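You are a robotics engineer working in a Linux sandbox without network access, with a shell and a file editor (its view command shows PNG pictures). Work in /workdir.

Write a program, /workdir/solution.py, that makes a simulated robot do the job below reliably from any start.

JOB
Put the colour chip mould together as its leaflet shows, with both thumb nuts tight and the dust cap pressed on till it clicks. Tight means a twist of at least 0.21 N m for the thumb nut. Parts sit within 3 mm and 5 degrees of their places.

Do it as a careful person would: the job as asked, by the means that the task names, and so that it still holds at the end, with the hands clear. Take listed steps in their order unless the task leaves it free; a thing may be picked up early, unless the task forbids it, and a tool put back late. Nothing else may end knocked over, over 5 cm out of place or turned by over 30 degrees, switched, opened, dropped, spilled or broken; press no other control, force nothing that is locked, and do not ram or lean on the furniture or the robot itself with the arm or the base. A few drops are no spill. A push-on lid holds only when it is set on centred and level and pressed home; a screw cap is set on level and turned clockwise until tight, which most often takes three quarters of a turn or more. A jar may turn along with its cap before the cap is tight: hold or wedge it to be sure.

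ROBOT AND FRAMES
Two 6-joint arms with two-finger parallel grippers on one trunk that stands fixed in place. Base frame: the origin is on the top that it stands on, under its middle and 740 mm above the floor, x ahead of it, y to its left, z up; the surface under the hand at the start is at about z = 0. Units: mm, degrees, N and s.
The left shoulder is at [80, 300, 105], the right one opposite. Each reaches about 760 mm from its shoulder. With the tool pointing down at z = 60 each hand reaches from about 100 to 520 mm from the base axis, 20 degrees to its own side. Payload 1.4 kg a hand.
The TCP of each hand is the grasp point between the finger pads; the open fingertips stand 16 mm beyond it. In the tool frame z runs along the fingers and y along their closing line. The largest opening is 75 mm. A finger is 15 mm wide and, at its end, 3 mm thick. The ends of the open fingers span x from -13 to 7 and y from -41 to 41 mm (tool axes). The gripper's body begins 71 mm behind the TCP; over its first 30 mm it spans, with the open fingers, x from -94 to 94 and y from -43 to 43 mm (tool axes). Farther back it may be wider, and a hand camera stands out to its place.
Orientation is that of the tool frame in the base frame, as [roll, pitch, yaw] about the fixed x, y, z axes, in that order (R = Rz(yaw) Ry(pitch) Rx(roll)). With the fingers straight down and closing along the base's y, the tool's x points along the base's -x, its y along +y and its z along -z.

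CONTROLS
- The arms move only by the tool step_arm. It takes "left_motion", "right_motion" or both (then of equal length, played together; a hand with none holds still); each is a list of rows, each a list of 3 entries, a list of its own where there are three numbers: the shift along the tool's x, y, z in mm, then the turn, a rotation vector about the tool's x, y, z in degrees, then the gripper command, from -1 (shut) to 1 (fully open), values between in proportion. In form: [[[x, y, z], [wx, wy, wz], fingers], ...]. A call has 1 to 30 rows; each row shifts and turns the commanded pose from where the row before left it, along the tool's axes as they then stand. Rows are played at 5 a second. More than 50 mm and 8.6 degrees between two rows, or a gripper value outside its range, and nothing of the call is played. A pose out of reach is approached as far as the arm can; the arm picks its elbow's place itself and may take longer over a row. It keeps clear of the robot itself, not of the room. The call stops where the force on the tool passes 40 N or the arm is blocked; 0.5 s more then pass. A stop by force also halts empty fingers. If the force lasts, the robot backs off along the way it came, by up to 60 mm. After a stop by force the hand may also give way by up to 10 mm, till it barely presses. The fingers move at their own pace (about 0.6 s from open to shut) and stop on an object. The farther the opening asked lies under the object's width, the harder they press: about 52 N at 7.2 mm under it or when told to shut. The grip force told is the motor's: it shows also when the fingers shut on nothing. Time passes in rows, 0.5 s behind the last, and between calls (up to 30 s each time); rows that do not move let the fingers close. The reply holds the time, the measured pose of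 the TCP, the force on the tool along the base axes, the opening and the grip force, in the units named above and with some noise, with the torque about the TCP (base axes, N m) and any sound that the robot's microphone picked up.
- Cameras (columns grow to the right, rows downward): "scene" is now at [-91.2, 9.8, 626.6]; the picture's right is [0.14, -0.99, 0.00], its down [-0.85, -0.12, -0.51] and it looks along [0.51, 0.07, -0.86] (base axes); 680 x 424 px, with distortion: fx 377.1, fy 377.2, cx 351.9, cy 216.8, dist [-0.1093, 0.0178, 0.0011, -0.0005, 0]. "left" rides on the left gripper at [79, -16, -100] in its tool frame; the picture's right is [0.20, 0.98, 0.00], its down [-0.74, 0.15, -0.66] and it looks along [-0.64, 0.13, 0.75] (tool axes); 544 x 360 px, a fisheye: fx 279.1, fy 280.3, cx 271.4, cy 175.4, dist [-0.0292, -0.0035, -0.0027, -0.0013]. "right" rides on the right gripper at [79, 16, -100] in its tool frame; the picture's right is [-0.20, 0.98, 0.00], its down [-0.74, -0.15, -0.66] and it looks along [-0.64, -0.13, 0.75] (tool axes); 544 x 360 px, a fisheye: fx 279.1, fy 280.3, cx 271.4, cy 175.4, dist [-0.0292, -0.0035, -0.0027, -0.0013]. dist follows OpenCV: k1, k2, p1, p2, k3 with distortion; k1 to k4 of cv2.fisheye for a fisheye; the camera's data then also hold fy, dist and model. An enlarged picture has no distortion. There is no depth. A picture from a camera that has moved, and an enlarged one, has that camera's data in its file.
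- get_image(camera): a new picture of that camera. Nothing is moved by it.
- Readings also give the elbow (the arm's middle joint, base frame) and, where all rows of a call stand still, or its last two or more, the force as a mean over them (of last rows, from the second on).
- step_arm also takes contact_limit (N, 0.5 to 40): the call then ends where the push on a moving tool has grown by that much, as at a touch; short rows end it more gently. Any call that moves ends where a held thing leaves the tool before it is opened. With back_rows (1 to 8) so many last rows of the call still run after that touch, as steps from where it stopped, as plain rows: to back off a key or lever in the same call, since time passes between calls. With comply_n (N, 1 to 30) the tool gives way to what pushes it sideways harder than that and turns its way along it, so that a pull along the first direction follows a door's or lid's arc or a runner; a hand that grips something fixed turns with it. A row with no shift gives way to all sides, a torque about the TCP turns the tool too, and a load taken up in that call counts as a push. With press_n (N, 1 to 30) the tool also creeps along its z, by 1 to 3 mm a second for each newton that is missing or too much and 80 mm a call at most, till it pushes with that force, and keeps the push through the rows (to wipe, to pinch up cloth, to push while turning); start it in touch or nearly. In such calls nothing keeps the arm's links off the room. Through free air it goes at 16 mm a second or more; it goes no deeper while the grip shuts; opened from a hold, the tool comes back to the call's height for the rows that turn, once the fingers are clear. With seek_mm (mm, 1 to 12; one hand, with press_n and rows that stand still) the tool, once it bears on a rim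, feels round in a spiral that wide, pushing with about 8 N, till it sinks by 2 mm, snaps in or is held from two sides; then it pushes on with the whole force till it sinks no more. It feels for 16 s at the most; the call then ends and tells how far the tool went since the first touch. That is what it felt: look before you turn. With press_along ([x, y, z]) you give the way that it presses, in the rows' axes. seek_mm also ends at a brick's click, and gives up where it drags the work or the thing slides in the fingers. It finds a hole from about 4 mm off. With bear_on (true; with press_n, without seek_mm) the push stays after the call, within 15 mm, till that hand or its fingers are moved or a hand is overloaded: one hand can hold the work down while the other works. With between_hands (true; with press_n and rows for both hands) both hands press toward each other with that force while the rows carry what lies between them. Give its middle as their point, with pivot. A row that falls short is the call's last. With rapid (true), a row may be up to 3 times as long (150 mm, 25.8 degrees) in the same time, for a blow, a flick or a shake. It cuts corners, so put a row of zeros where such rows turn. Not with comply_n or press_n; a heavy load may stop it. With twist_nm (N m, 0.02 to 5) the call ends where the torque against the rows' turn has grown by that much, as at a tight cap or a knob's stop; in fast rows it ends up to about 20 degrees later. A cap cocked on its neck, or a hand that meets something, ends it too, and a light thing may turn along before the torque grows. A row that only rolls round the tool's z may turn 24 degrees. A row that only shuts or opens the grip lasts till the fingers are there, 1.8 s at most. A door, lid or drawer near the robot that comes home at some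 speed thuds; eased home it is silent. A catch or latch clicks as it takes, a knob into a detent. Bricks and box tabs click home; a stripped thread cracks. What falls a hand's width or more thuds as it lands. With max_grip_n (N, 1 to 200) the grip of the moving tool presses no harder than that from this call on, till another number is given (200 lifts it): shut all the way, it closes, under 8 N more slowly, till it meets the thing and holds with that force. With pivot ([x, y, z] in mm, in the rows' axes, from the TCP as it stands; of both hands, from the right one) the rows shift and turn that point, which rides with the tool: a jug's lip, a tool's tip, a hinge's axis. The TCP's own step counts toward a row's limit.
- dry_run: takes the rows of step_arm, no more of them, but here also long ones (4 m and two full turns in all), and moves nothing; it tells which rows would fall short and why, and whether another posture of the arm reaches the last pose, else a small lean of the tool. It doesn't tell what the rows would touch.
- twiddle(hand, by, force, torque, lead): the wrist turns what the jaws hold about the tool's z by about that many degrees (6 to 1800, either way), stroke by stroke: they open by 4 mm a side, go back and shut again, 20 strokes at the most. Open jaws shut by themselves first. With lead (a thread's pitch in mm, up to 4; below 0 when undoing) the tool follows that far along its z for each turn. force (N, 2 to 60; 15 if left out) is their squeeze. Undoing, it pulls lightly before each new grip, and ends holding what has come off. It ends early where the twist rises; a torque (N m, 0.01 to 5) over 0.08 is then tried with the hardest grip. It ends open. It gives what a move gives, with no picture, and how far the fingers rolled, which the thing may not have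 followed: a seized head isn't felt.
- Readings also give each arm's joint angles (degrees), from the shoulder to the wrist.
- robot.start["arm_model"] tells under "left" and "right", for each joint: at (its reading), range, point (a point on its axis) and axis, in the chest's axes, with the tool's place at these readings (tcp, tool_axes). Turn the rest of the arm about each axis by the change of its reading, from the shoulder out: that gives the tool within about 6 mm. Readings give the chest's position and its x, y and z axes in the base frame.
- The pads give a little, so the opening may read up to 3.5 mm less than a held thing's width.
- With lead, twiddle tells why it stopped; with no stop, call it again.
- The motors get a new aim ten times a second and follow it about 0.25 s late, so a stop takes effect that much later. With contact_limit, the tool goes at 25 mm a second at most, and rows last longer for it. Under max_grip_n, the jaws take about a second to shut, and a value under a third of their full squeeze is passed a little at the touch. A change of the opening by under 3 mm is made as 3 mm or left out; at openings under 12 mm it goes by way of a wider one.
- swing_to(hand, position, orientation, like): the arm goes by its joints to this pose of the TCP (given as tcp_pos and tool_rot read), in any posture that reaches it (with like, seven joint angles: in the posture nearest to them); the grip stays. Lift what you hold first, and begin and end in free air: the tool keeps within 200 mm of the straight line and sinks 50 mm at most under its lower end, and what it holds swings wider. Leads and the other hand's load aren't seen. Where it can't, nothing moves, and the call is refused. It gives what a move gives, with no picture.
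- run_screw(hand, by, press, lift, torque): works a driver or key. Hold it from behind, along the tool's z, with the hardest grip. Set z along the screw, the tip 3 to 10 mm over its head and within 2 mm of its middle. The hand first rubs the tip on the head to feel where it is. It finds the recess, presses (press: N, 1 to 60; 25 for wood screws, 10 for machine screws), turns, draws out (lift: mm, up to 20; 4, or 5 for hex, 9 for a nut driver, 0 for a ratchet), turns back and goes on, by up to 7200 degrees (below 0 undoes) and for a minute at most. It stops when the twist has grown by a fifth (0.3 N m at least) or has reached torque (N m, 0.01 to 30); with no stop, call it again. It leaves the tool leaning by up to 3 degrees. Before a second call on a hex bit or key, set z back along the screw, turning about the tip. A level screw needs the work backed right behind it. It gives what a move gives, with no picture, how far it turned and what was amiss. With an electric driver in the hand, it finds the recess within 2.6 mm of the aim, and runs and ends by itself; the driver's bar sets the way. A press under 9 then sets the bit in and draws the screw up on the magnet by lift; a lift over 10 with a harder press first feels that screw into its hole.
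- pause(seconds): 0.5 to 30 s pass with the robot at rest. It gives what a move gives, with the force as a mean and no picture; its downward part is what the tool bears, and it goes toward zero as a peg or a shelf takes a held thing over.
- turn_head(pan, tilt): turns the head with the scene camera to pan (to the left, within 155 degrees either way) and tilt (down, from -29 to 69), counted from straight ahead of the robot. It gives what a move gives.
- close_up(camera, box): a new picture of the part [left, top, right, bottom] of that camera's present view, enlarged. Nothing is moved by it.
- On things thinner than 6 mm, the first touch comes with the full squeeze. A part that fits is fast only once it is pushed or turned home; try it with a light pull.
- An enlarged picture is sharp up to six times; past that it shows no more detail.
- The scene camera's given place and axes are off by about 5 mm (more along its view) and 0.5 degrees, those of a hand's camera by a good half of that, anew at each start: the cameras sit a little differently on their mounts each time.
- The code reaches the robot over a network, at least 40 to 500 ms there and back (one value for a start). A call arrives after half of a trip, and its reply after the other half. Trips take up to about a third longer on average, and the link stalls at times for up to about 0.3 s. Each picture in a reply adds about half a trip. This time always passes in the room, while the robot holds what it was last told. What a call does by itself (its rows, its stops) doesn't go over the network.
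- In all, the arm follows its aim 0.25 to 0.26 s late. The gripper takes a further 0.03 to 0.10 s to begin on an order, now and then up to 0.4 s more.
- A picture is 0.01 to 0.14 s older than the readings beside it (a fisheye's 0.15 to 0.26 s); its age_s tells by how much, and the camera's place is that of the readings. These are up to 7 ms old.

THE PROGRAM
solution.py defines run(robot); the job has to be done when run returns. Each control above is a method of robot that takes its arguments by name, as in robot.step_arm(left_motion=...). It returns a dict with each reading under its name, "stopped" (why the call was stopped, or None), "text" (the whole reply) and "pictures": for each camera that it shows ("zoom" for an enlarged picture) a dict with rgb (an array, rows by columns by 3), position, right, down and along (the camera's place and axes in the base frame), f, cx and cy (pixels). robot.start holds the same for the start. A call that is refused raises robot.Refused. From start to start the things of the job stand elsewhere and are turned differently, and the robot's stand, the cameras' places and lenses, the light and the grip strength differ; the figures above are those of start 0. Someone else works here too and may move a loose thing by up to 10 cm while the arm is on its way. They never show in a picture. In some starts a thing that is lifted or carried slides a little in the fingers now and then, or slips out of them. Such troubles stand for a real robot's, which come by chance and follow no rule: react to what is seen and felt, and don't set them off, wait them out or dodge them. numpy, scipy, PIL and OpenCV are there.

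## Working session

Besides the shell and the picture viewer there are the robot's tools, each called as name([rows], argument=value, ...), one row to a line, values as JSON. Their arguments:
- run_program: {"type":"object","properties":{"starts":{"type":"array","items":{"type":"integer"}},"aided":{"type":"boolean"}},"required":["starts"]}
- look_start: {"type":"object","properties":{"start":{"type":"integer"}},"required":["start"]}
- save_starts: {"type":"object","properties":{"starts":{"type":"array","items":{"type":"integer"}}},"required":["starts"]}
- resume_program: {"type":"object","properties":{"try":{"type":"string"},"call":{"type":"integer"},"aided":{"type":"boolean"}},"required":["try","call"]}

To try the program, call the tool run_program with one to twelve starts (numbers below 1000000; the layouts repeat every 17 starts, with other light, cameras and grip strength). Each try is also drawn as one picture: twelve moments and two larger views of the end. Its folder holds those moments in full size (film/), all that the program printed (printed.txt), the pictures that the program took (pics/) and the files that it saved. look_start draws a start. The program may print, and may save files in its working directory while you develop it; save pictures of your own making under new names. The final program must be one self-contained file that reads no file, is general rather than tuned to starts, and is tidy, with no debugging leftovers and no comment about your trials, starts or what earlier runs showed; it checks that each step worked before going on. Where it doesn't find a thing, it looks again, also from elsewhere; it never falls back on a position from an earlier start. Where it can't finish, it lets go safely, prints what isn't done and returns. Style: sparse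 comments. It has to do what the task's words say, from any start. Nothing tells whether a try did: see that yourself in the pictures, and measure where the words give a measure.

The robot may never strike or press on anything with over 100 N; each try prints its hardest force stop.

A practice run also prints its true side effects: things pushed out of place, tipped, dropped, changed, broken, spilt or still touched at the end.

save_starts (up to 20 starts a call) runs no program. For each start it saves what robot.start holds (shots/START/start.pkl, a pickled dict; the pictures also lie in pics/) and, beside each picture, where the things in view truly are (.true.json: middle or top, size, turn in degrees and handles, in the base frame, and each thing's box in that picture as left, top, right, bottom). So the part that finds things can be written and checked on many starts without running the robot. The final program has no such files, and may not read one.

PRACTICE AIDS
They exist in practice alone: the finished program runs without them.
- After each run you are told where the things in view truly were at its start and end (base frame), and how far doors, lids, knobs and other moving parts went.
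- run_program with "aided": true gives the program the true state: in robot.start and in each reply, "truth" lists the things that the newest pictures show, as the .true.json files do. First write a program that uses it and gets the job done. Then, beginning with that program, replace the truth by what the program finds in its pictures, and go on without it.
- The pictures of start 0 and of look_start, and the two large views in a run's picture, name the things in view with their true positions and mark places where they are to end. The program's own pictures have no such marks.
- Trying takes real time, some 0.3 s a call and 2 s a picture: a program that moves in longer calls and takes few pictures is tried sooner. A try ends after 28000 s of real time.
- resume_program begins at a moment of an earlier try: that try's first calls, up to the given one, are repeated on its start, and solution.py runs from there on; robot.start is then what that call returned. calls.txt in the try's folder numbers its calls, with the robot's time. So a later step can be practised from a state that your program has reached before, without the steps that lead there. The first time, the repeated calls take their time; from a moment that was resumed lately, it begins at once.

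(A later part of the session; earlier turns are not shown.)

```bash
cd /workdir; cat src/a_geom.py src/b_parts.py
```

```text
"""Assembles the colour chip mould with two arms, guided by edge models of its parts.

Poses are 4 x 4 matrices in mm; angles are degrees. A twist is (shift, turn) in a pose's own axes.
"""
from collections import Counter, defaultdict
from functools import lru_cache
from itertools import product

import cv2
import numpy as np
from scipy.spatial import ConvexHull
from scipy.spatial.transform import Rotation

norm = np.linalg.norm
UP = np.array([0.0, 0.0, 1.0])


class Failed(Exception):
    """A step did not work."""


# ---------------------------------------------------------------- geometry

def turn(vector):
    return cv2.Rodrigues(np.radians(np.asarray(vector, float)))[0]


def turn_of(R):
    return Rotation.from_matrix(R).as_rotvec(degrees=True)


def pose(p=(0, 0, 0), R=np.eye(3)):
    T = np.eye(4)
    T[:3, :3], T[:3, 3] = R, p
    return T


def spin(x=0.0, y=0.0, z=0.0):
    return pose(R=turn([x, y, z]))


def shift(x=0.0, y=0.0, z=0.0):
    return pose((x, y, z))


def raised(T, by):
    return shift(z=by) @ T


def drawn_back(T, by):
    """A tool's pose, raised in the plane between its fingers; next to an arm's foot it backs out along them."""
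    cramped = np.hypot(T[0, 3] - 60, abs(T[1, 3]) - 300) < 135
    return pose(by * (-T[:3, 2] if cramped else unit(UP - T[2, 1] * T[:3, 1]))) @ T


def inv(T):
    return pose(-T[:3, :3].T @ T[:3, 3], T[:3, :3].T)


def apply(T, X):
    return np.asarray(X, float) @ T[:3, :3].T + T[:3, 3]


def moved(T, twist):
    return T @ pose(twist[:3], turn(twist[3:]))


def twist_to(A, B):
    D = inv(A) @ B
    return np.r_[D[:3, 3], turn_of(D[:3, :3])]


def unit(v):
    return v / (norm(v, axis=-1, keepdims=True) + 1e-12)


def angle(a, b):
    return np.degrees(np.arctan2(norm(np.cross(a, b)), np.dot(a, b)))


def swing(a, b):
    """The shortest turn that takes direction a to direction b."""
    return turn(unit(np.cross(a, b)) * angle(a, b))


def corners(low, high):
    return np.array([[x, y, z] for x in (low[0], high[0]) for y in (low[1], high[1])
                     for z in (low[2], high[2])], float)


def ring(x, y, z, r, n):
    a = np.arange(n) * 2 * np.pi / n
    return np.column_stack([x + r * np.cos(a), y + r * np.sin(a), np.full(n, float(z))])


def block(low, high):
    return Solid(corners(low, high))


class Solid:
    """A convex body."""

    def __init__(self, points):
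        hull = ConvexHull(points)
        self.points = hull.points[hull.vertices]
        self.planes = np.unique(hull.equations.round(4), axis=0)
        self.middle = (self.points.min(0) + self.points.max(0)) / 2
        self.radius = norm(self.points - self.middle, axis=1).max()
        pairs = {(min(a, b), max(a, b)) for face in hull.simplices for a, b in zip(face, np.roll(face, 1))}
        skin = np.vstack([np.linspace(hull.points[a], hull.points[b], 12) for a, b in pairs])
        cells = np.round(skin / max(3.0, self.radius / 8))
        self.skin = np.vstack([self.points, skin[np.unique(cells, axis=0, return_index=True)[1]]])

    def distance(self, X):
        return (X @ self.planes[:, :3].T + self.planes[:, 3]).max(1)

    def hides(self, eye, X, grow):
        """Which of the points X lie behind this body, seen from eye."""
        gap = self.planes[:, :3] @ eye + self.planes[:, 3] - grow
        rate = (X - eye) @ self.planes[:, :3].T + 1e-9
        at = -gap / rate
        enter = np.where(rate < 0, at, 0).max(1)
        return (enter > 0) & (enter < np.where(rate < 0, 1, at).min(1, initial=1))


class Shape:
    """The edges that a thing shows and the convex bodies that it is made of."""

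    def __init__(self, step=1.0, solids=()):
        self.step = step
        self.edges = np.zeros((0, 7))
        self.walls = []
        self.solids = list(solids)

    def path(self, points, weight=1.0):
        points = np.asarray(points, float)
            n = max(1, round(norm(b - a) / self.step))
            X = a + np.outer((np.arange(n) + 0.5) / n, b - a)
            self.edges = np.r_[self.edges, np.c_[X, np.tile(np.r_[unit(b - a), weight], (n, 1))]]
        return self

    def frame(self, x, y, z, weight=1.0, at=(0, 0)):
        return self.path(np.add([(x, y, z), (-x, y, z), (-x, -y, z), (x, -y, z), (x, y, z)], (*at, 0)), weight)

    def circle(self, r, z, x=0.0, y=0.0, weight=1.0):
        n = max(20, round(2 * np.pi * r / self.step))
        X = ring(x, y, z, r, n)
        self.edges = np.r_[self.edges, np.c_[X, np.cross(UP, X - (x, y, z)) / r, np.full(n, weight)]]
        return self

    def box(self, x, y, low, high, foot=1.0, at=(0, 0)):
        points = corners((-x, -y, low), (x, y, high)) + (*at, 0)
        self.solids.append(Solid(points))
        for post in points.reshape(4, 2, 3):
            self.path(post, foot)
        return self.frame(x, y, high, 1.0, at).frame(x, y, low, foot, at)

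    def lathe(self, profile, x=0.0, y=0.0):
        """A convex turned body; profile lists (radius, height, weight of that rim)."""
        self.solids.append(Solid(np.vstack([ring(x, y, z, r, 24) for r, z, _ in profile])))
        for r, z, weight in profile:
            if weight:
                self.circle(r, z, x, y, weight)
        for (r, z, _), (r2, z2, _) in zip(profile, profile[1:]):
            if r == r2:
                self.walls.append((x, y, r, z, z2))
        return self

    def join(self, other, T):
        rows = other.edges.copy()
        rows[:, :3], rows[:, 3:6] = apply(T, rows[:, :3]), rows[:, 3:6] @ T[:3, :3].T
        rows[:, 6] *= other.step / self.step
        self.edges = np.r_[self.edges, rows]
        self.solids += [Solid(apply(T, solid.points)) for solid in other.solids]
        return self

    def outline(self, eye):
        """Rows of point, direction and weight for the edges that are seen from eye."""
        rows = [self.edges]
        for x, y, r, low, high in self.walls:
            far = np.hypot(eye[0] - x, eye[1] - y)
            if far > r:
                n = max(2, round((high - low) / self.step))
                z = low + (np.arange(n) + 0.5) * (high - low) / n
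                for side in (-1, 1):
                    a = np.arctan2(eye[1] - y, eye[0] - x) + side * np.arccos(r / far)
                    row = np.tile([x + r * np.cos(a), y + r * np.sin(a), 0, 0, 0, 1, 1], (n, 1))
                    row[:, 2] = z
                    rows.append(row)
        rows = np.vstack(rows)
        for solid in self.solids:
            rows = rows[~solid.hides(eye, rows[:, :3], -0.1)]
        return rows

    @property
    def points(self):
        return np.vstack([solid.points for solid in self.solids])


def gap(a, A, b, B, limit):
    """The distance between shapes a and b at poses A and B, or the limit if it is more."""
    there, back = inv(B) @ A, inv(A) @ B
    middles, radii = apply(there, [s.middle for s in a.solids]), np.array([s.radius for s in a.solids])
    for other in b.solids:
        for i in np.flatnonzero(other.distance(middles) - radii < limit):
            solid = a.solids[i]
            limit = min(limit, other.distance(apply(there, solid.skin)).min(),
                        solid.distance(apply(back, other.skin)).min())
    return limit


# ---------------------------------------------------------------- the kit

BOARD_TOP = 8.0
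PAD = np.array([-1.0, 0.0, 16.0])   # middle of the fingertips' end, in the tool's frame


class Kind:
    """A kind of thing, with the turns that leave it alike, the ways it may lie and the ways to grip it.

    A grip pinches the part at a height on its axis, with the fingertips a bite beyond that point.
    """

    def __init__(self, name, colour, shape, twins=(), turned=False, heights=(0,), bites=(0,), axes=(1,), count=1):
        self.name, self.colour, self.shape, self.turned, self.count = name, colour, shape, turned, count
        self.squeeze = 12 if colour == 'red' else 200
        self.half = shape.points.max(0)
        self.radius = norm(shape.points, axis=1).max()
        twins = [np.eye(4), *twins]
        self.alike = np.array([T @ spin(z=a) for T in twins for a in range(0, 360 if turned else 1, 15)])
        self.faces = [np.eye(4), spin(y=90), spin(y=180)]
        if turned:
            self.faces = self.faces[:4 - len(twins)]
            tilts = [(0, 1), (25, 8), (55, 14), (90, 20), (125, 14), (155, 8), (180, 1)][:10 - 3 * len(twins)]
            ways = [(1, 1, lean, height, bite) for lean in np.arange(-142.5, 143, 7.5) for height in heights
                    for bite in bites if bite >= 2 or np.abs(turn([0, lean, 0])[0, ::2]) @ (5.1, bite) > 2.8]
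            ways += [(2, 1, 0, 0, bite) for bite in bites if bite >= 2]
            attitudes = [spin(z=(180 if tilt == 90 and len(twins) > 1 else 360) * i / n) @ spin(y=tilt)
                         for tilt, n in tilts for i in range(n)]
        else:
            self.faces += [spin(x=90), spin(y=-90), spin(x=-90)][:5 - 2 * len(twins)]
            self.faces = self.faces if len(axes) > 1 else self.faces[:1]
            ways = [(axis, side, lean, 0, bite) for axis in axes for side in (1, -1)
                    for lean in (np.arange(-180, 180, 7.5) if len(axes) > 1 else range(-28, 29, 4)) for bite in bites]
            attitudes = [spin(z=a) @ face for face in self.faces
                         for a in np.arange(0, 360 if len(axes) > 1 else 180, 400 / self.radius)]
        self.stances = [raised(T, -self.bottom(T)) for T in attitudes]
        self.grips = np.array([self.grip(*way) for way in ways])
        self.widths = np.array([2 * self.half[way[0]] for way in ways])
        self.flaws = np.array([0.35 * (max(bites) - bite) + 0.15 * abs(height - heights[0]) + 2 * (axis == 2)
                               for axis, _, _, height, bite in ways])

    @staticmethod
    def grip(axis, side, lean, height, bite):
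        closing = side * np.eye(3)[axis]
        along = -UP if axis < 2 else np.eye(3)[0]
        R = np.column_stack([np.cross(closing, along), closing, along])
        return pose(height * UP, R) @ spin(y=lean) @ pose(bite * UP - PAD)

    def turn_between(self, A, B):
        """The angle between two poses of such a part, apart from turns that leave it alike."""
        D = inv(A) @ B @ self.alike
        cosine = D[:, 2, 2] if self.turned else (np.trace(D, axis1=1, axis2=2) - 2) / 2
        return np.degrees(np.arccos(min(1, cosine.max())))

    def bottom(self, T):
        return apply(T, self.shape.points)[:, 2].min()


def board_shape():
    shape = Shape(4.0).box(150, 320, 0, BOARD_TOP, 0).box(15, 95, BOARD_TOP, 20, 0.5, (85, 200))
    shape.box(20, 20, BOARD_TOP, 22, 0.5, (87, -155))
    shape.solids += [block((42, y - 4, BOARD_TOP), (108, y + 4, 16)) for y in (18, -58)]
    return shape


def leaflet_shape():
    lean = spin(y=30)
    shape = Shape(4.0, [Solid(apply(lean, corners((0, -210, -2), (4, 210, 305))))])
    for y in (-210, -203, -101, 0, 101, 203, 210):
        shape.path(apply(lean, [(0, y, 8), (0, y, 180)]), 0.5)
    for z in (0, 7, 96):
        shape.path(apply(lean, [(0, -203, z), (0, 203, z)]))
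    return shape


def stand_shape():
    """The head's pole and the feet of the arms."""
    shape = Shape(4.0).lathe([(42, 60, 0), (42, 300, 0)]).lathe([(54, 0, 0), (42, 60, 0)])
    for y in (-300, 300):
        shape.lathe([(42, 0, 0), (42, 55, 0), (60, 80, 0), (60, 140, 0)], 60, y)
        shape.solids.append(block((24, y - 100, 0), (96, y + 100, 3)))
    return shape


def bolster_shape():
    shape = Shape(2.0).box(95, 38, -22, 0, 0.3).frame(47.1, 21.8, 0)
    for k in (-1, 1):
        shape.circle(6.6, 0, 58 * k, -16 * k).lathe([(4, 0, 0), (4, 45.3, 0.3), (3, 46.3, 1)], 80 * k)
    return shape


def plate_shape():
    shape = Shape(2.0).box(95, 26, -7, 7, 0.3).circle(7.5, 7)
    for k in (-1, 1):
        shape.circle(6.6, 7, 58 * k, -16 * k).circle(5, 7, 80 * k).circle(6, 7, 37.3 * k, 11 * k)
    return shape


def runner_shape():
    shape = Shape(1.0, [block((-10, -21, -13), (10, 21, 10)), block((-10, 3.2, 10), (10, 21, 13)),
                        block((-10, -21, 10), (10, -3.2, 13))]).frame(10, 21, -13)
    for k in (-1, 1):
        shape.path([(-10, 3.2 * k, 13), (-10, 21 * k, 13), (10, 21 * k, 13), (10, 3.2 * k, 13)])
        shape.path([(-10, 3.2 * k, 13), (10, 3.2 * k, 13)], 1.5)
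        shape.path([(10 * k, -3.2, 13), (10 * k, -3.2, 10), (10 * k, 3.2, 10), (10 * k, 3.2, 13)], 2)
        for side in (-1, 1):
            shape.path([(10 * k, 21 * side, -13), (10 * k, 21 * side, 13)])
    return shape


def insert_shape():
    shape = Shape(1.0).box(18, 21, -13, 13).frame(13.9, 18.2, 13, 0.1, (2.1, 0)).circle(5.25, 11.5, 9.3, 11, 2.5)
    shape.path([(-18, -2, 13), (-18, -2, 12), (-18, 2, 12), (-18, 2, 13)], 3)
    shape.solids = [block((-18, -21, -13), (18, 21, 11.5)), block((-18, 18.2, 11.5), (18, 21, 13)),
                    block((-18, -21, 11.5), (18, -18.2, 13))]
    return shape


def pin_shape(r, h, bevel):
    return Shape(0.5).lathe([(r - bevel, -h, 1), (r, bevel - h, 1), (r, h - bevel, 1), (r - bevel, h, 1)])


STAND = Kind('stand', None, stand_shape())
BOARD = Kind('kit board', 'blue', board_shape())
LEAFLET = Kind('leaflet', None, leaflet_shape())
FINGERS, CLOTH = (Kind(name, None, Shape(1.0, [block((0, 0, 0), (1, 1, 1))])) for name in ('fingers', 'cloth'))
BOLSTER = Kind('bolster', 'steel', bolster_shape(), [spin(z=180)])
RUNNER = Kind('runner block', 'black', runner_shape(), [spin(z=180)], bites=(-2.5, 2, 6), axes=(0, 1, 2))
INSERT = Kind('cavity insert', 'brass', insert_shape(), bites=(-2.5, 2, 6), axes=(0, 1, 2), count=2)
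CORE_PIN = Kind('core pin', 'black', pin_shape(4.9, 14.5, 1.4), [spin(x=180)], True,
                heights=(2, 6, 9.5), bites=(0, 1.5, 3, 4.5, 7), count=2)
GUIDE_PIN = Kind('guide pin', 'steel', pin_shape(5.9, 21, 1.7), [spin(x=180)], True,
                 heights=(5, 11, 16), bites=(1, 2.2, 3.5, 5, 8), count=2)
PLATE = Kind('top plate', 'steel', plate_shape(), [spin(z=180)], bites=(5, 10))
NUT = Kind('thumb nut', 'black', Shape(0.7).lathe([(9.1, -9, 1), (9.1, -2.9, 0)])
           .lathe([(13.6, -2.9, 1), (13.6, 8, 0), (12.9, 9, 1)]).circle(4.2, 9).circle(4.2, -9),
           turned=True, heights=(3, 0), bites=(4, 7, 9.5), count=2)
BUSH = Kind('sprue bush', 'steel', Shape(0.7).lathe([(5.4, -17, 0.5), (6.8, -15.6, 0.5), (6.8, -3.2, 0)])
            .lathe([(12, -3.2, 1), (12, 15.5, 1), (10.5, 17, 1)]),
            turned=True, heights=(7, 2), bites=(4, 7.5))
RING = Kind('locating ring', 'orange', Shape(1.0).lathe([(22, -5.5, 1), (22, 4.7, 1), (21.2, 5.5, 1)])
            .circle(13.4, 5.5).circle(13, -5.5), [spin(x=180)], True, bites=(2, 3.8))
CAP = Kind('dust cap', 'red', Shape(1.0).lathe([(15, -8, 1), (15, 6.5, 1), (13.5, 8, 1)]).circle(12, -8),
           turned=True, heights=(0, -3), bites=(3, 6))
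UPPER_ARM = Shape(4.0).lathe([(30, -55, 0), (62, -20, 0), (62, 264, 0)])
PARTS = (PLATE, INSERT, RING, CAP, RUNNER, NUT, BUSH, GUIDE_PIN, CORE_PIN)


@lru_cache(None)
def hand_shape(opening, side):
    """The hand in the tool's frame: two fingers, the body, the wrist and the camera."""
    z = np.array([16, 14.5, 7, 0, -6, -12, -30, -50, -70])
    front = np.array([5.2, 6.6, 7.2, 7.2, 7.3, 7.3, 9.2, 9.9, 11])
    back = np.array([-5, -6.9, -13.7, -19.4, -23, -27.9, -42.5, -53.4, -80])
    outer = opening / 2 + np.array([0, 2, 3, 4.2, 5.2, 6.1, 12.2, 20.1, 21])
    inner = opening / 2 + 0.04 * np.maximum(0, -6 - z)
    shape = Shape(1.0)
    for k in (-1, 1):
        shape.path(np.c_[front, k * outer, z][:-1])
        if opening > 30:
            shape.path(np.r_[[(front[0], k * inner[0], z[0])], np.c_[back, k * inner, z][:-1]])
        for part in (slice(0, 6), slice(5, 9)):
            shape.solids.append(Solid(np.vstack([np.c_[x, k * y, z][part] for x in (front, back)
                                                 for y in (inner, outer)])))
    shape.solids += [block((-108, -46, -110), (18, 46, -66)), block((-85, -40, -205), (-3, 40, -110)),
                     block((0, -16 * side - 20, -135), (99, -16 * side + 20, -82))]
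    return shape
```

```bash
cd /workdir; cat src/c_vision.py src/d_belief.py
```

```text
# ---------------------------------------------------------------- seeing

def camera_pose(data):
    axes = np.column_stack([data['right'], data['down'], data['along']])
    return pose(data['position'], Rotation.from_matrix(axes).as_matrix())


def to_pixels(lens, X):
    """Pixels of points that are given in the camera's frame."""
    x = X[:, :2] / np.maximum(X[:, 2:], 1.0)
    k = lens.get('dist')
    if k is not None:
        r = norm(x, axis=1, keepdims=True) + 1e-9
        if lens.get('model') == 'fisheye':
            t = np.arctan(r)
            x = x / r * t * (1 + k[0] * t ** 2 + k[1] * t ** 4 + k[2] * t ** 6 + k[3] * t ** 8)
        else:
            r = np.minimum(r, 1.6)
            x = x * (1 + k[0] * r ** 2 + k[1] * r ** 4)
    return x * (lens['f'], lens.get('fy', lens['f'])) + (lens['cx'], lens['cy'])


def slopes(picture):
    """Products of a picture's slopes along x and y, summed over its colours."""
    gx, gy = (cv2.Sobel(picture, cv2.CV_32F, *d) / 8 for d in ((1, 0), (0, 1)))
    return [(a * b).sum(2) for a, b in ((gx, gx), (gx, gy), (gy, gy))]


class View:
    """A picture, its camera, and the bodies that may hide things in it."""

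    def __init__(self, data, camera):
        self.lens, self.camera = data, camera
        self.block([])
        self.eye = camera.eye(camera.belief.x, data)
        self.rgb = np.asarray(data['rgb'])
        self.size = np.array(self.rgb.shape[1::-1])
        self.grain = max(0.5, float(np.median(norm(np.diff(self.tone, axis=1), axis=2))))

    @property
    @lru_cache(2)
    def tone(self):
        return cv2.GaussianBlur(np.sqrt(np.float32(self.rgb) + 12) * 20, (0, 0), 0.8)

    def pixels(self, X):
        return to_pixels(self.lens, apply(inv(self.eye), np.atleast_2d(X)))

    def ray(self, uv):
        """The direction to a pixel of an enlarged picture."""
        return unit(self.eye[:3, :3] @ np.r_[(uv - (self.lens['cx'], self.lens['cy'])) / self.lens['f'], 1])

    def at_height(self, point, z):
        """The point at height z that is seen behind or before this one."""
        eye = self.eye[:3, 3]
        return eye + (point - eye) * (z - eye[2]) / (point[..., 2:] - eye[2])

    @property
    @lru_cache(2)
    def tints(self):
        hue, depth, light = cv2.split(cv2.cvtColor(cv2.blur(np.float32(self.rgb) / 255, (3, 3)), cv2.COLOR_RGB2HSV))
        tints = {'brass': (np.abs(hue - 50) < 18) & (depth > 0.35), 'orange': (np.abs(hue - 23) < 13) & (depth > 0.5),
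                 'red': (np.abs(hue - 180) > 166) & (depth > 0.45), 'black': light < 0.33}
        tints['steel'] = ~np.any([tints['brass'], tints['orange'], tints['red'], light < 0.15], 0)
        tints['blue'] = (np.abs(hue - 215) < 25) & (depth > 0.3) & (light > 0.25)
        return tints

    def cover(self, bodies, margin=0):
        """A mask of where these convex bodies, given by their corners, lie in the picture."""
        mask = np.zeros(self.rgb.shape[:2], np.uint8)
        for points in bodies:
            points = points[apply(inv(self.eye), points)[:, 2] > 20]
            if len(points):
                hull = cv2.convexHull(np.clip(self.pixels(points), -2e4, 2e4).astype(np.int32))
                cv2.fillConvexPoly(mask, hull, 1)
                cv2.polylines(mask, [hull], True, 1, 1 + int(2 * margin))
        return mask > 0

    def patches(self, colour, z):
        """The convex outlines at height z of the large patches of a colour on the table, the largest first."""
        x, y = np.meshgrid(np.arange(-50, 560, 2.0), np.arange(-760, 760, 2.0))
        uv = self.pixels(np.c_[x.ravel(), y.ravel(), np.full(x.size, z)]).reshape(*x.shape, 2)
        plan = cv2.remap(self.tints[colour].astype(np.uint8), uv.astype(np.float32), None, cv2.INTER_NEAREST)
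        plan = cv2.morphologyEx(plan, cv2.MORPH_OPEN, np.ones((3, 3)))
        rims = [rim for rim in cv2.findContours(plan, cv2.RETR_EXTERNAL, cv2.CHAIN_APPROX_SIMPLE)[0]
                if cv2.contourArea(rim) > 1200]
        return [(2 * cv2.convexHull(rim)[:, 0] + (x[0, 0], y[0, 0])).astype(np.float32)
                for rim in sorted(rims, key=cv2.contourArea, reverse=True)]

    def knots(self, mask, size):
        """Pixels round which sharp edges of several directions crowd within the mask, the clearest first."""
        xx, xy, yy = slopes(self.tone - cv2.GaussianBlur(self.tone, (0, 0), 2.5))
        weight = mask * (xx + yy) / (xx + yy + (2 + 2 * self.grain) ** 2) * (xx + yy > (1 + self.grain) ** 2)
        bent = weight * np.array([xx + yy, xx - yy, 2 * xy]) / (xx + yy + 1e-6)
        step = max(1, int(size / 5))
        total, a, b = (cv2.GaussianBlur(cv2.blur(layer, (step, step))[::step, ::step], (0, 0), size / step,
                                        borderType=cv2.BORDER_CONSTANT) for layer in bent.astype(np.float32))
        crowd = (total - np.hypot(a, b)) * size
        peaks = np.argwhere((crowd >= cv2.dilate(crowd, np.ones((5, 5)))) & (crowd > 0.15))
        return step * peaks[np.argsort(-crowd[tuple(peaks.T)])][:, ::-1]

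    def inside(self, uv, border=3):
        return ((uv > border) & (uv < self.size - 1 - border)).all(-1)

    def scale(self, point):
        """Pixels to a mm at that point."""
        return self.lens['f'] / max(apply(inv(self.eye), point)[2], 1.0)

    def block(self, things):
        placed = [(solid, T) for shape, T in ((thing.shape, thing.T) for thing in things) for solid in shape.solids]
        self.blockers = [(solid, inv(T)) for solid, T in placed]
        self.balls = np.reshape([(*apply(T, solid.middle), solid.radius) for solid, T in placed], (-1, 4))

    def outline(self, shape, T, blocked=True):
        eye = self.eye[:3, 3]
        rows = shape.outline(apply(inv(T), eye))
        X = apply(T, rows[:, :3])
        seen = self.inside(self.pixels(X))
        if blocked and seen.any():
            middle = X[seen].mean(0)
            ray, to = unit(middle - eye), self.balls[:, :3] - eye
            aside = norm(to - np.outer(to @ ray, ray), axis=1) - self.balls[:, 3]
            for i in np.flatnonzero(aside < norm(X[seen] - middle, axis=1).max() + 1):
                solid, back = self.blockers[i]
                seen &= ~solid.hides(apply(back, eye), apply(back, X), 0.4)
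        return rows[seen]

    def trace(self, rows, T):
        """Pixels, normals and weights of outline rows; edges seen end-on count less."""
        uv = self.pixels(apply(T, rows[:, :3]))
        along = self.pixels(apply(T, rows[:, :3] + 0.1 * rows[:, 3:6])) - uv
        weight = rows[:, 6] * np.minimum(1, norm(along, axis=1) / (0.1 * self.scale(T[:3, 3])))
        return uv, unit(along)[:, ::-1] * (1, -1), weight

    def crossings(self, uv, normal, reach):
        """Offsets along each normal and how clear an edge peaks there (0 to 1)."""
        d = np.arange(-reach - 2, reach + 2.01, 0.5)
        profile = 0
        for t in (-2, -1, 0, 1, 2):
            at = (uv + t * normal[:, ::-1] * (1, -1))[:, None] + d[:, None] * normal[:, None]
            profile = profile + cv2.remap(self.tone, at.astype(np.float32), None, cv2.INTER_LINEAR,
                                          borderMode=cv2.BORDER_REPLICATE)
        slope = norm(profile[:, 3:] - profile[:, :-3], axis=2) / 7.5
        a, b, c = slope[:, :-2], slope[:, 1:-1], slope[:, 2:]
        offset = d[1:-4] + 0.75 + 0.25 * np.clip((c - a) / (2 * b - a - c + 1e-6), -1, 1)
        return offset, np.where((b >= a) & (b > c), b * b / (b * b + (1.2 + self.grain) ** 2), 0)

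    @lru_cache(4)
    def edge_maps(self, shrink):
        """How clear an edge lies near each pixel of the shrunk picture, for twelve normals."""
        xx, xy, yy = slopes(cv2.resize(self.tone, None, fx=1 / shrink, fy=1 / shrink, interpolation=cv2.INTER_AREA))
        maps = []
        for a in np.arange(12) * np.pi / 12:
            across = np.maximum((xx - yy) * np.cos(2 * a) + 2 * xy * np.sin(2 * a) - 0.6 * (xx + yy), 0)
            clear = (across / (across + 0.4 * (2.5 + self.grain) ** 2)).astype(np.float32)
            maps.append(cv2.GaussianBlur(clear, (0, 0), 0.7) - 0.5 * cv2.blur(clear, (9, 9)))
        return np.array(maps)

    @lru_cache(2)
    def padded_maps(self, shrink, pad):
        return np.pad(self.edge_maps(shrink), ((0, 0), (pad, pad + 1), (pad, pad + 1)))


def spread(T, shifts, turns):
    """Covariance of a twist of T from standard deviations along and about the outer axes."""
    R = np.kron(np.eye(2), T[:3, :3])
    return R.T @ np.diag(np.r_[np.broadcast_to(shifts, 3), np.broadcast_to(turns, 3)] ** 2.0) @ R


class Fit:
    """A pose, how much of its outline is borne out (0 to 1), and what the pictures alone say of it."""

    def __init__(self, T, score=0.0, seen=0.0, info=np.zeros((6, 6)), pull=np.zeros(6)):
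        self.T, self.score, self.seen, self.info, self.pull = T, score, seen, info, pull
        self.evidence = seen * (score - 0.5)


def gleam(shape, T, view):
    """A bonus or penalty: a lying guide pin has faint sides, but bright streaks along it that end with it."""
    if shape is not GUIDE_PIN.shape or abs(T[2, 2]) > 0.3:
        return 0.0
    r, _, h = GUIDE_PIN.half
    s, t = np.meshgrid(np.linspace(-0.6, 0.6, 15) * r, np.r_[-h - 7, np.linspace(-0.8, 0.8, 7) * h, h + 7])
    across = unit(np.cross(T[:3, 2], T[:3, 3] - view.eye[:3, 3]))
    uv = view.pixels(T[:3, 3] + np.outer(s, across) + np.outer(t, T[:3, 2])).reshape(*s.shape, 2)
    strip = cv2.remap(view.tone, np.float32(uv), None, cv2.INTER_LINEAR, borderMode=cv2.BORDER_REPLICATE).mean(2)
    strip -= strip.mean(1, keepdims=True)
    streaks = np.median(strip[1:-1], 0)
    beyond = np.clip(strip[[0, -1]] @ streaks / (streaks @ streaks + 1e-6), 0, 1).mean()
    ridge = np.abs(np.diff(streaks)).sum() - abs(streaks[0] - streaks[-1])
    return 0.4 * (ridge / (ridge + 80) * (1 - beyond) - 0.4)


def refine(shape, T, views, prior, cov, off=1.0):
    """Moves the pose T, whose edges may be off by some mm, till they lie on those of the views."""
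    stiffness = np.linalg.inv(cov)
    scale = views[0].scale(T[:3, 3])
    fine = max(0.8, 0.17 * scale)
    for width in (*np.geomspace(max(off * scale, 2 * fine), fine, 7), fine):
        info, pull, found, total = np.zeros((6, 6)), np.zeros(6), 0.0, 0.0
        for view in views:
            rows = view.outline(shape, T)
            if len(rows) < 6:
                continue
            uv, normal, weight = view.trace(rows, T)
            offset, clear = view.crossings(uv, normal, np.ceil(2.5 * width))
            likely = clear * np.exp(-0.5 * (offset / width) ** 2)
            best = np.arange(len(uv)), likely.argmax(1)
            J = np.column_stack([((view.pixels(apply(moved(T, d), rows[:, :3])) - uv) * normal).sum(1)
                                 for d in 0.01 * np.eye(6)]) / 0.01
            w = weight * likely[best] * min(1, 40 / weight.sum()) / (0.5 * width) ** 2
            info += J.T @ (J * w[:, None])
            pull += J.T @ (w * offset[best])
            found += weight @ likely[best]
            total += weight.sum()
        if not total:
            return Fit(T)
        step = np.linalg.solve(info + stiffness, pull + stiffness @ twist_to(T, prior))
        T = moved(T, step)
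    return Fit(T, found / total + gleam(shape, T, views[0]), total * shape.step, info, pull - info @ step)


def shaken(fit, fitted, merit, enough):
    """Starts a middling fit anew from near by, since it may have caught the wrong one of two close rims."""
    for nudge in np.random.default_rng(0).normal(0, np.repeat([0.7, 4], 3), (20, 6)):
        if 0.38 < fit.score < enough:
            fit = max(fit, fitted(moved(fit.T, nudge), 0.5), key=merit)
    return fit


def slide(shape, T, view, reach, grid, blocked=True):
    """The two best (score, pose) pairs when the shape is slid up to reach mm across the view."""
    rows = view.outline(shape, T, blocked)
    if len(rows) < 6:
        return []
    length = rows[:, 6].sum() * shape.step
    rows = rows[::1 + len(rows) // 120]
    scale = view.scale(T[:3, 3])
    shrink = int(np.clip(round(scale * grid), 1, 10))
    uv, normal, weight = view.trace(rows, T)
    n = 4 * int(np.ceil(reach * scale / shrink / 4))
    maps = view.padded_maps(shrink, n)
    bins = np.round(np.arctan2(normal[:, 1], normal[:, 0]) * 12 / np.pi).astype(int) % 12
    weight = weight / (np.bincount(bins, weight)[bins] + 1e-6) ** 0.25
    score = np.zeros((2 * n + 1, 2 * n + 1), np.float32)
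    for (u, v), b, w in zip(np.round((uv + 0.5) / shrink - 0.5).astype(int), bins, weight / weight.sum()):
        score += w * maps[b, v:v + 2 * n + 1, u:u + 2 * n + 1]
    peaks = np.argwhere(score >= cv2.dilate(score, np.ones((5, 5))))
    hits = [(score[v, u], pose(view.eye[:3, :3] @ np.array([u - n, v - n, 0]) * shrink / scale) @ T)
            for v, u in peaks[np.argsort(-score[tuple(peaks.T)])[:12]]]
    return sorted((((score + gleam(shape, T, view)) * length ** 0.5, T) for score, T in hits), key=lambda hit: -hit[0])[:2]


def grid_for(kind):
    return float(np.clip(kind.radius / 14, 0.8, 2.0))


def sweep(kind, shape, guesses, view, reach, count=7):
    """Likely poses of a part that lies about as in one of the guesses, up to reach mm from it."""
    hits = [(score, pose(view.at_height(T[:3, 3], guess[2, 3]), T[:3, :3])) for guess in guesses
            for score, T in slide(shape, guess, view, reach, grid_for(kind), False)]
    hits.sort(key=lambda hit: -hit[0])
    return [T for _, T in hits if T[2, 2] > 0.99][:1] + [T for _, T in hits[:count]]


def polish(kind, shape, hits, view, favourite=None, fully=True):
    """The best fit that the hits lead to; in doubt an upright one, or one that lies like the favourite fit."""
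    def fitted(T, off, height):
        prior = pose(view.at_height(T[:3, 3], height), T[:3, :3])
        cov = spread(prior, (4, 4, 3), 10)
        cov[5, 5] *= 0.01 if kind.turned else 1
        return refine(shape, prior, [view], prior, cov, off)

    def merit(fit):
        alike = favourite is not None and kind.turn_between(fit.T, favourite.T) < 25
        return fit.evidence + 0.1 * kind.radius * ((fit.T[2, 2] > 0.8) + 2 * alike)

    fits = [fitted(T, 1.2 * grid_for(kind), T[2, 3]) for T in hits] + [favourite] * bool(favourite)
    best = max(fits, key=merit, default=Fit(np.eye(4)))
    if fully and fits and len(kind.faces) > 1:
        height = best.T[2, 3]
        best = shaken(best, lambda T, off: fitted(T, off, height), merit, 0.78)
        best = max([best, *(fitted(best.T @ spin(*flip), 0.5, best.T[2, 3]) for flip in 180 * np.eye(3))], key=merit)
    return best


# ---------------------------------------------------------------- what is known

class Belief:
    """One Kalman filter over the errors of arms and cameras and the poses of things."""

    def __init__(self):
        self.x, self.P = np.zeros(0), np.zeros((0, 0))
        self.things = []

    def add(self, mean, deviation):
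        slots = len(self.x) + np.arange(len(mean))
        self.x, self.P = np.r_[self.x, mean], np.pad(self.P, (0, len(mean)))
        self.P[slots, slots] = np.square(deviation)
        return slots

    def fade(self, slots, keep, fresh):
        """Keeps that share of what is known of the slots and adds a fresh covariance."""
        self.x[slots] *= keep
        self.P[slots] *= np.reshape(keep, (-1, 1))
        self.P[:, slots] *= keep
        self.P[np.ix_(slots, slots)] += fresh

    def expect(self, thing, view):
        """Where the thing should appear, the Jacobian of that pose and its covariance."""
        def seen(x):
            T = inv(view.camera.eye(x, view.lens)) @ thing.pose(x)
            return pose(T[:3, 3] * (1 + x[thing.shrink]), T[:3, :3])

        T, H = seen(self.x), np.zeros((6, len(self.x)))
        for i in {*thing.slots, *thing.shrink, *view.camera.lens_slots}:
            x = self.x.copy()
            x[i] += 0.01
            H[:, i] = twist_to(T, seen(x)) / 0.01
        return view.eye @ T, H, H @ self.P @ H.T + 1e-4 * np.eye(6)

    def match(self, thing, view):
        """The best fit of a thing near where it is expected."""
        T, _, S = self.expect(thing, view)
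        kind, shape = thing.kind, thing.shape
        draws = np.random.default_rng(0).multivariate_normal(np.zeros(6), S, 40)
        across = np.std(draws[:, :3] @ T[:3, :3].T @ view.eye[:3, :2], 0).max()
        wobble = np.radians(draws[:, 3:].std(0).max()) * norm(shape.edges[:, :3], axis=1).max()
        guesses = [T] + [moved(T, d) for d in draws[:int(3 * wobble ** 2)]]
        hits = [hit for G in guesses for hit in slide(shape, G, view, 3 * across + 1, grid_for(kind))]
        hits = sorted(hits, key=lambda hit: -hit[0])[:4]

        def fitted(guess, off):
            fit = refine(shape, guess, [view], T, S, off)
            off = twist_to(T, fit.T)
            fit.surprise = off @ np.linalg.solve(S, off)
            return fit

        def merit(fit):
            return fit.score - 0.003 * fit.surprise

        fit = max((fitted(G, np.clip(wobble, 0.7, 2.5)) for G in (T, *(hit[1] for hit in hits))), key=merit)
        return shaken(fit, fitted, merit, 0.7) if len(kind.faces) > 1 else fit

    def learn(self, thing, view, fit):
        T, H, S = self.expect(thing, view)
        floor = spread(inv(view.eye) @ T, (0.12, 0.12, 0.004 * norm(T[:3, 3] - view.eye[:3, 3])), 0.15)
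        gain = self.P @ H.T @ np.linalg.inv(np.eye(6) + fit.info @ (S + floor))
        self.x += gain @ (fit.info @ twist_to(T, fit.T) + fit.pull)
        self.P -= gain @ fit.info @ H @ self.P
        self.P = (self.P + self.P.T) / 2
        for other in self.things:
            other.local = moved(other.local, self.x[other.own])
            self.x[other.own] = 0
        view.eye = view.camera.eye(self.x, view.lens)


class Thing:
    """Something with an uncertain pose, either in the room or riding on a hand or another thing."""

    def __init__(self, belief, kind, T, cov):
        self.belief, self.kind, self.shape = belief, kind, kind.shape
        self.own = belief.add(np.zeros(6), 0)
        self.shrink = belief.add([0], 0.25 / kind.radius * (kind in PARTS))  # it may look smaller than its model
        self.sighted, self.misses = False, 0
        self.put(T, cov)
        belief.things.append(self)

    def put(self, T, cov, parent=None):
        self.parent = parent
        self.local = inv(parent.T) @ T if parent else T
        self.belief.fade(self.own, 0, cov)

    def loosen(self, shifts, turns):
        self.belief.fade(self.own, 1, spread(self.T, shifts, turns))

    def pose(self, x):
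        T = moved(self.local, x[self.own])
        return self.parent.pose(x) @ T if self.parent else T

    @property
    def T(self):
        return self.pose(self.belief.x)

    def bodies(self):
        """Corners of its convex bodies, but for the board that things lie on and the pole that the head is on."""
        return [apply(self.T, solid.points) for solid in self.shape.solids[self.kind in (STAND, BOARD):]]

    @property
    def slots(self):
        return [*self.own, *(self.parent.slots if self.parent else ())]


class Head:
    """The scene camera."""

    def __init__(self, robot, belief):
        self.robot, self.belief = robot, belief
        self.lens_slots = belief.add(np.zeros(6), [4, 4, 8, 0.45, 0.45, 0.45])
        self.lens = robot.start['pictures']['scene']

    def eye(self, x, lens):
        return moved(camera_pose(lens), x[self.lens_slots])

    def face(self, point):
        self.robot.turn_head(pan=float(np.degrees(np.arctan2(point[1], point[0] + 65))), tilt=60)
        self.lens = self.robot.get_image(camera='scene')['pictures']['scene']
        return View(self.lens, self)

    def look(self, points):
        size = np.array(self.lens['rgb'].shape[1::-1])
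        uv = np.clip(View(self.lens, self).pixels(points), 0, size)
        half = np.maximum(np.ptp(uv, axis=0), size / 6) / 2
        middle = np.clip((uv.min(0) + uv.max(0)) / 2, half, size - half)
        reply = self.robot.close_up(camera='scene', box=[int(v) for v in (*(middle - half), *(middle + half))])
        return View(reply['pictures']['zoom'], self)
```

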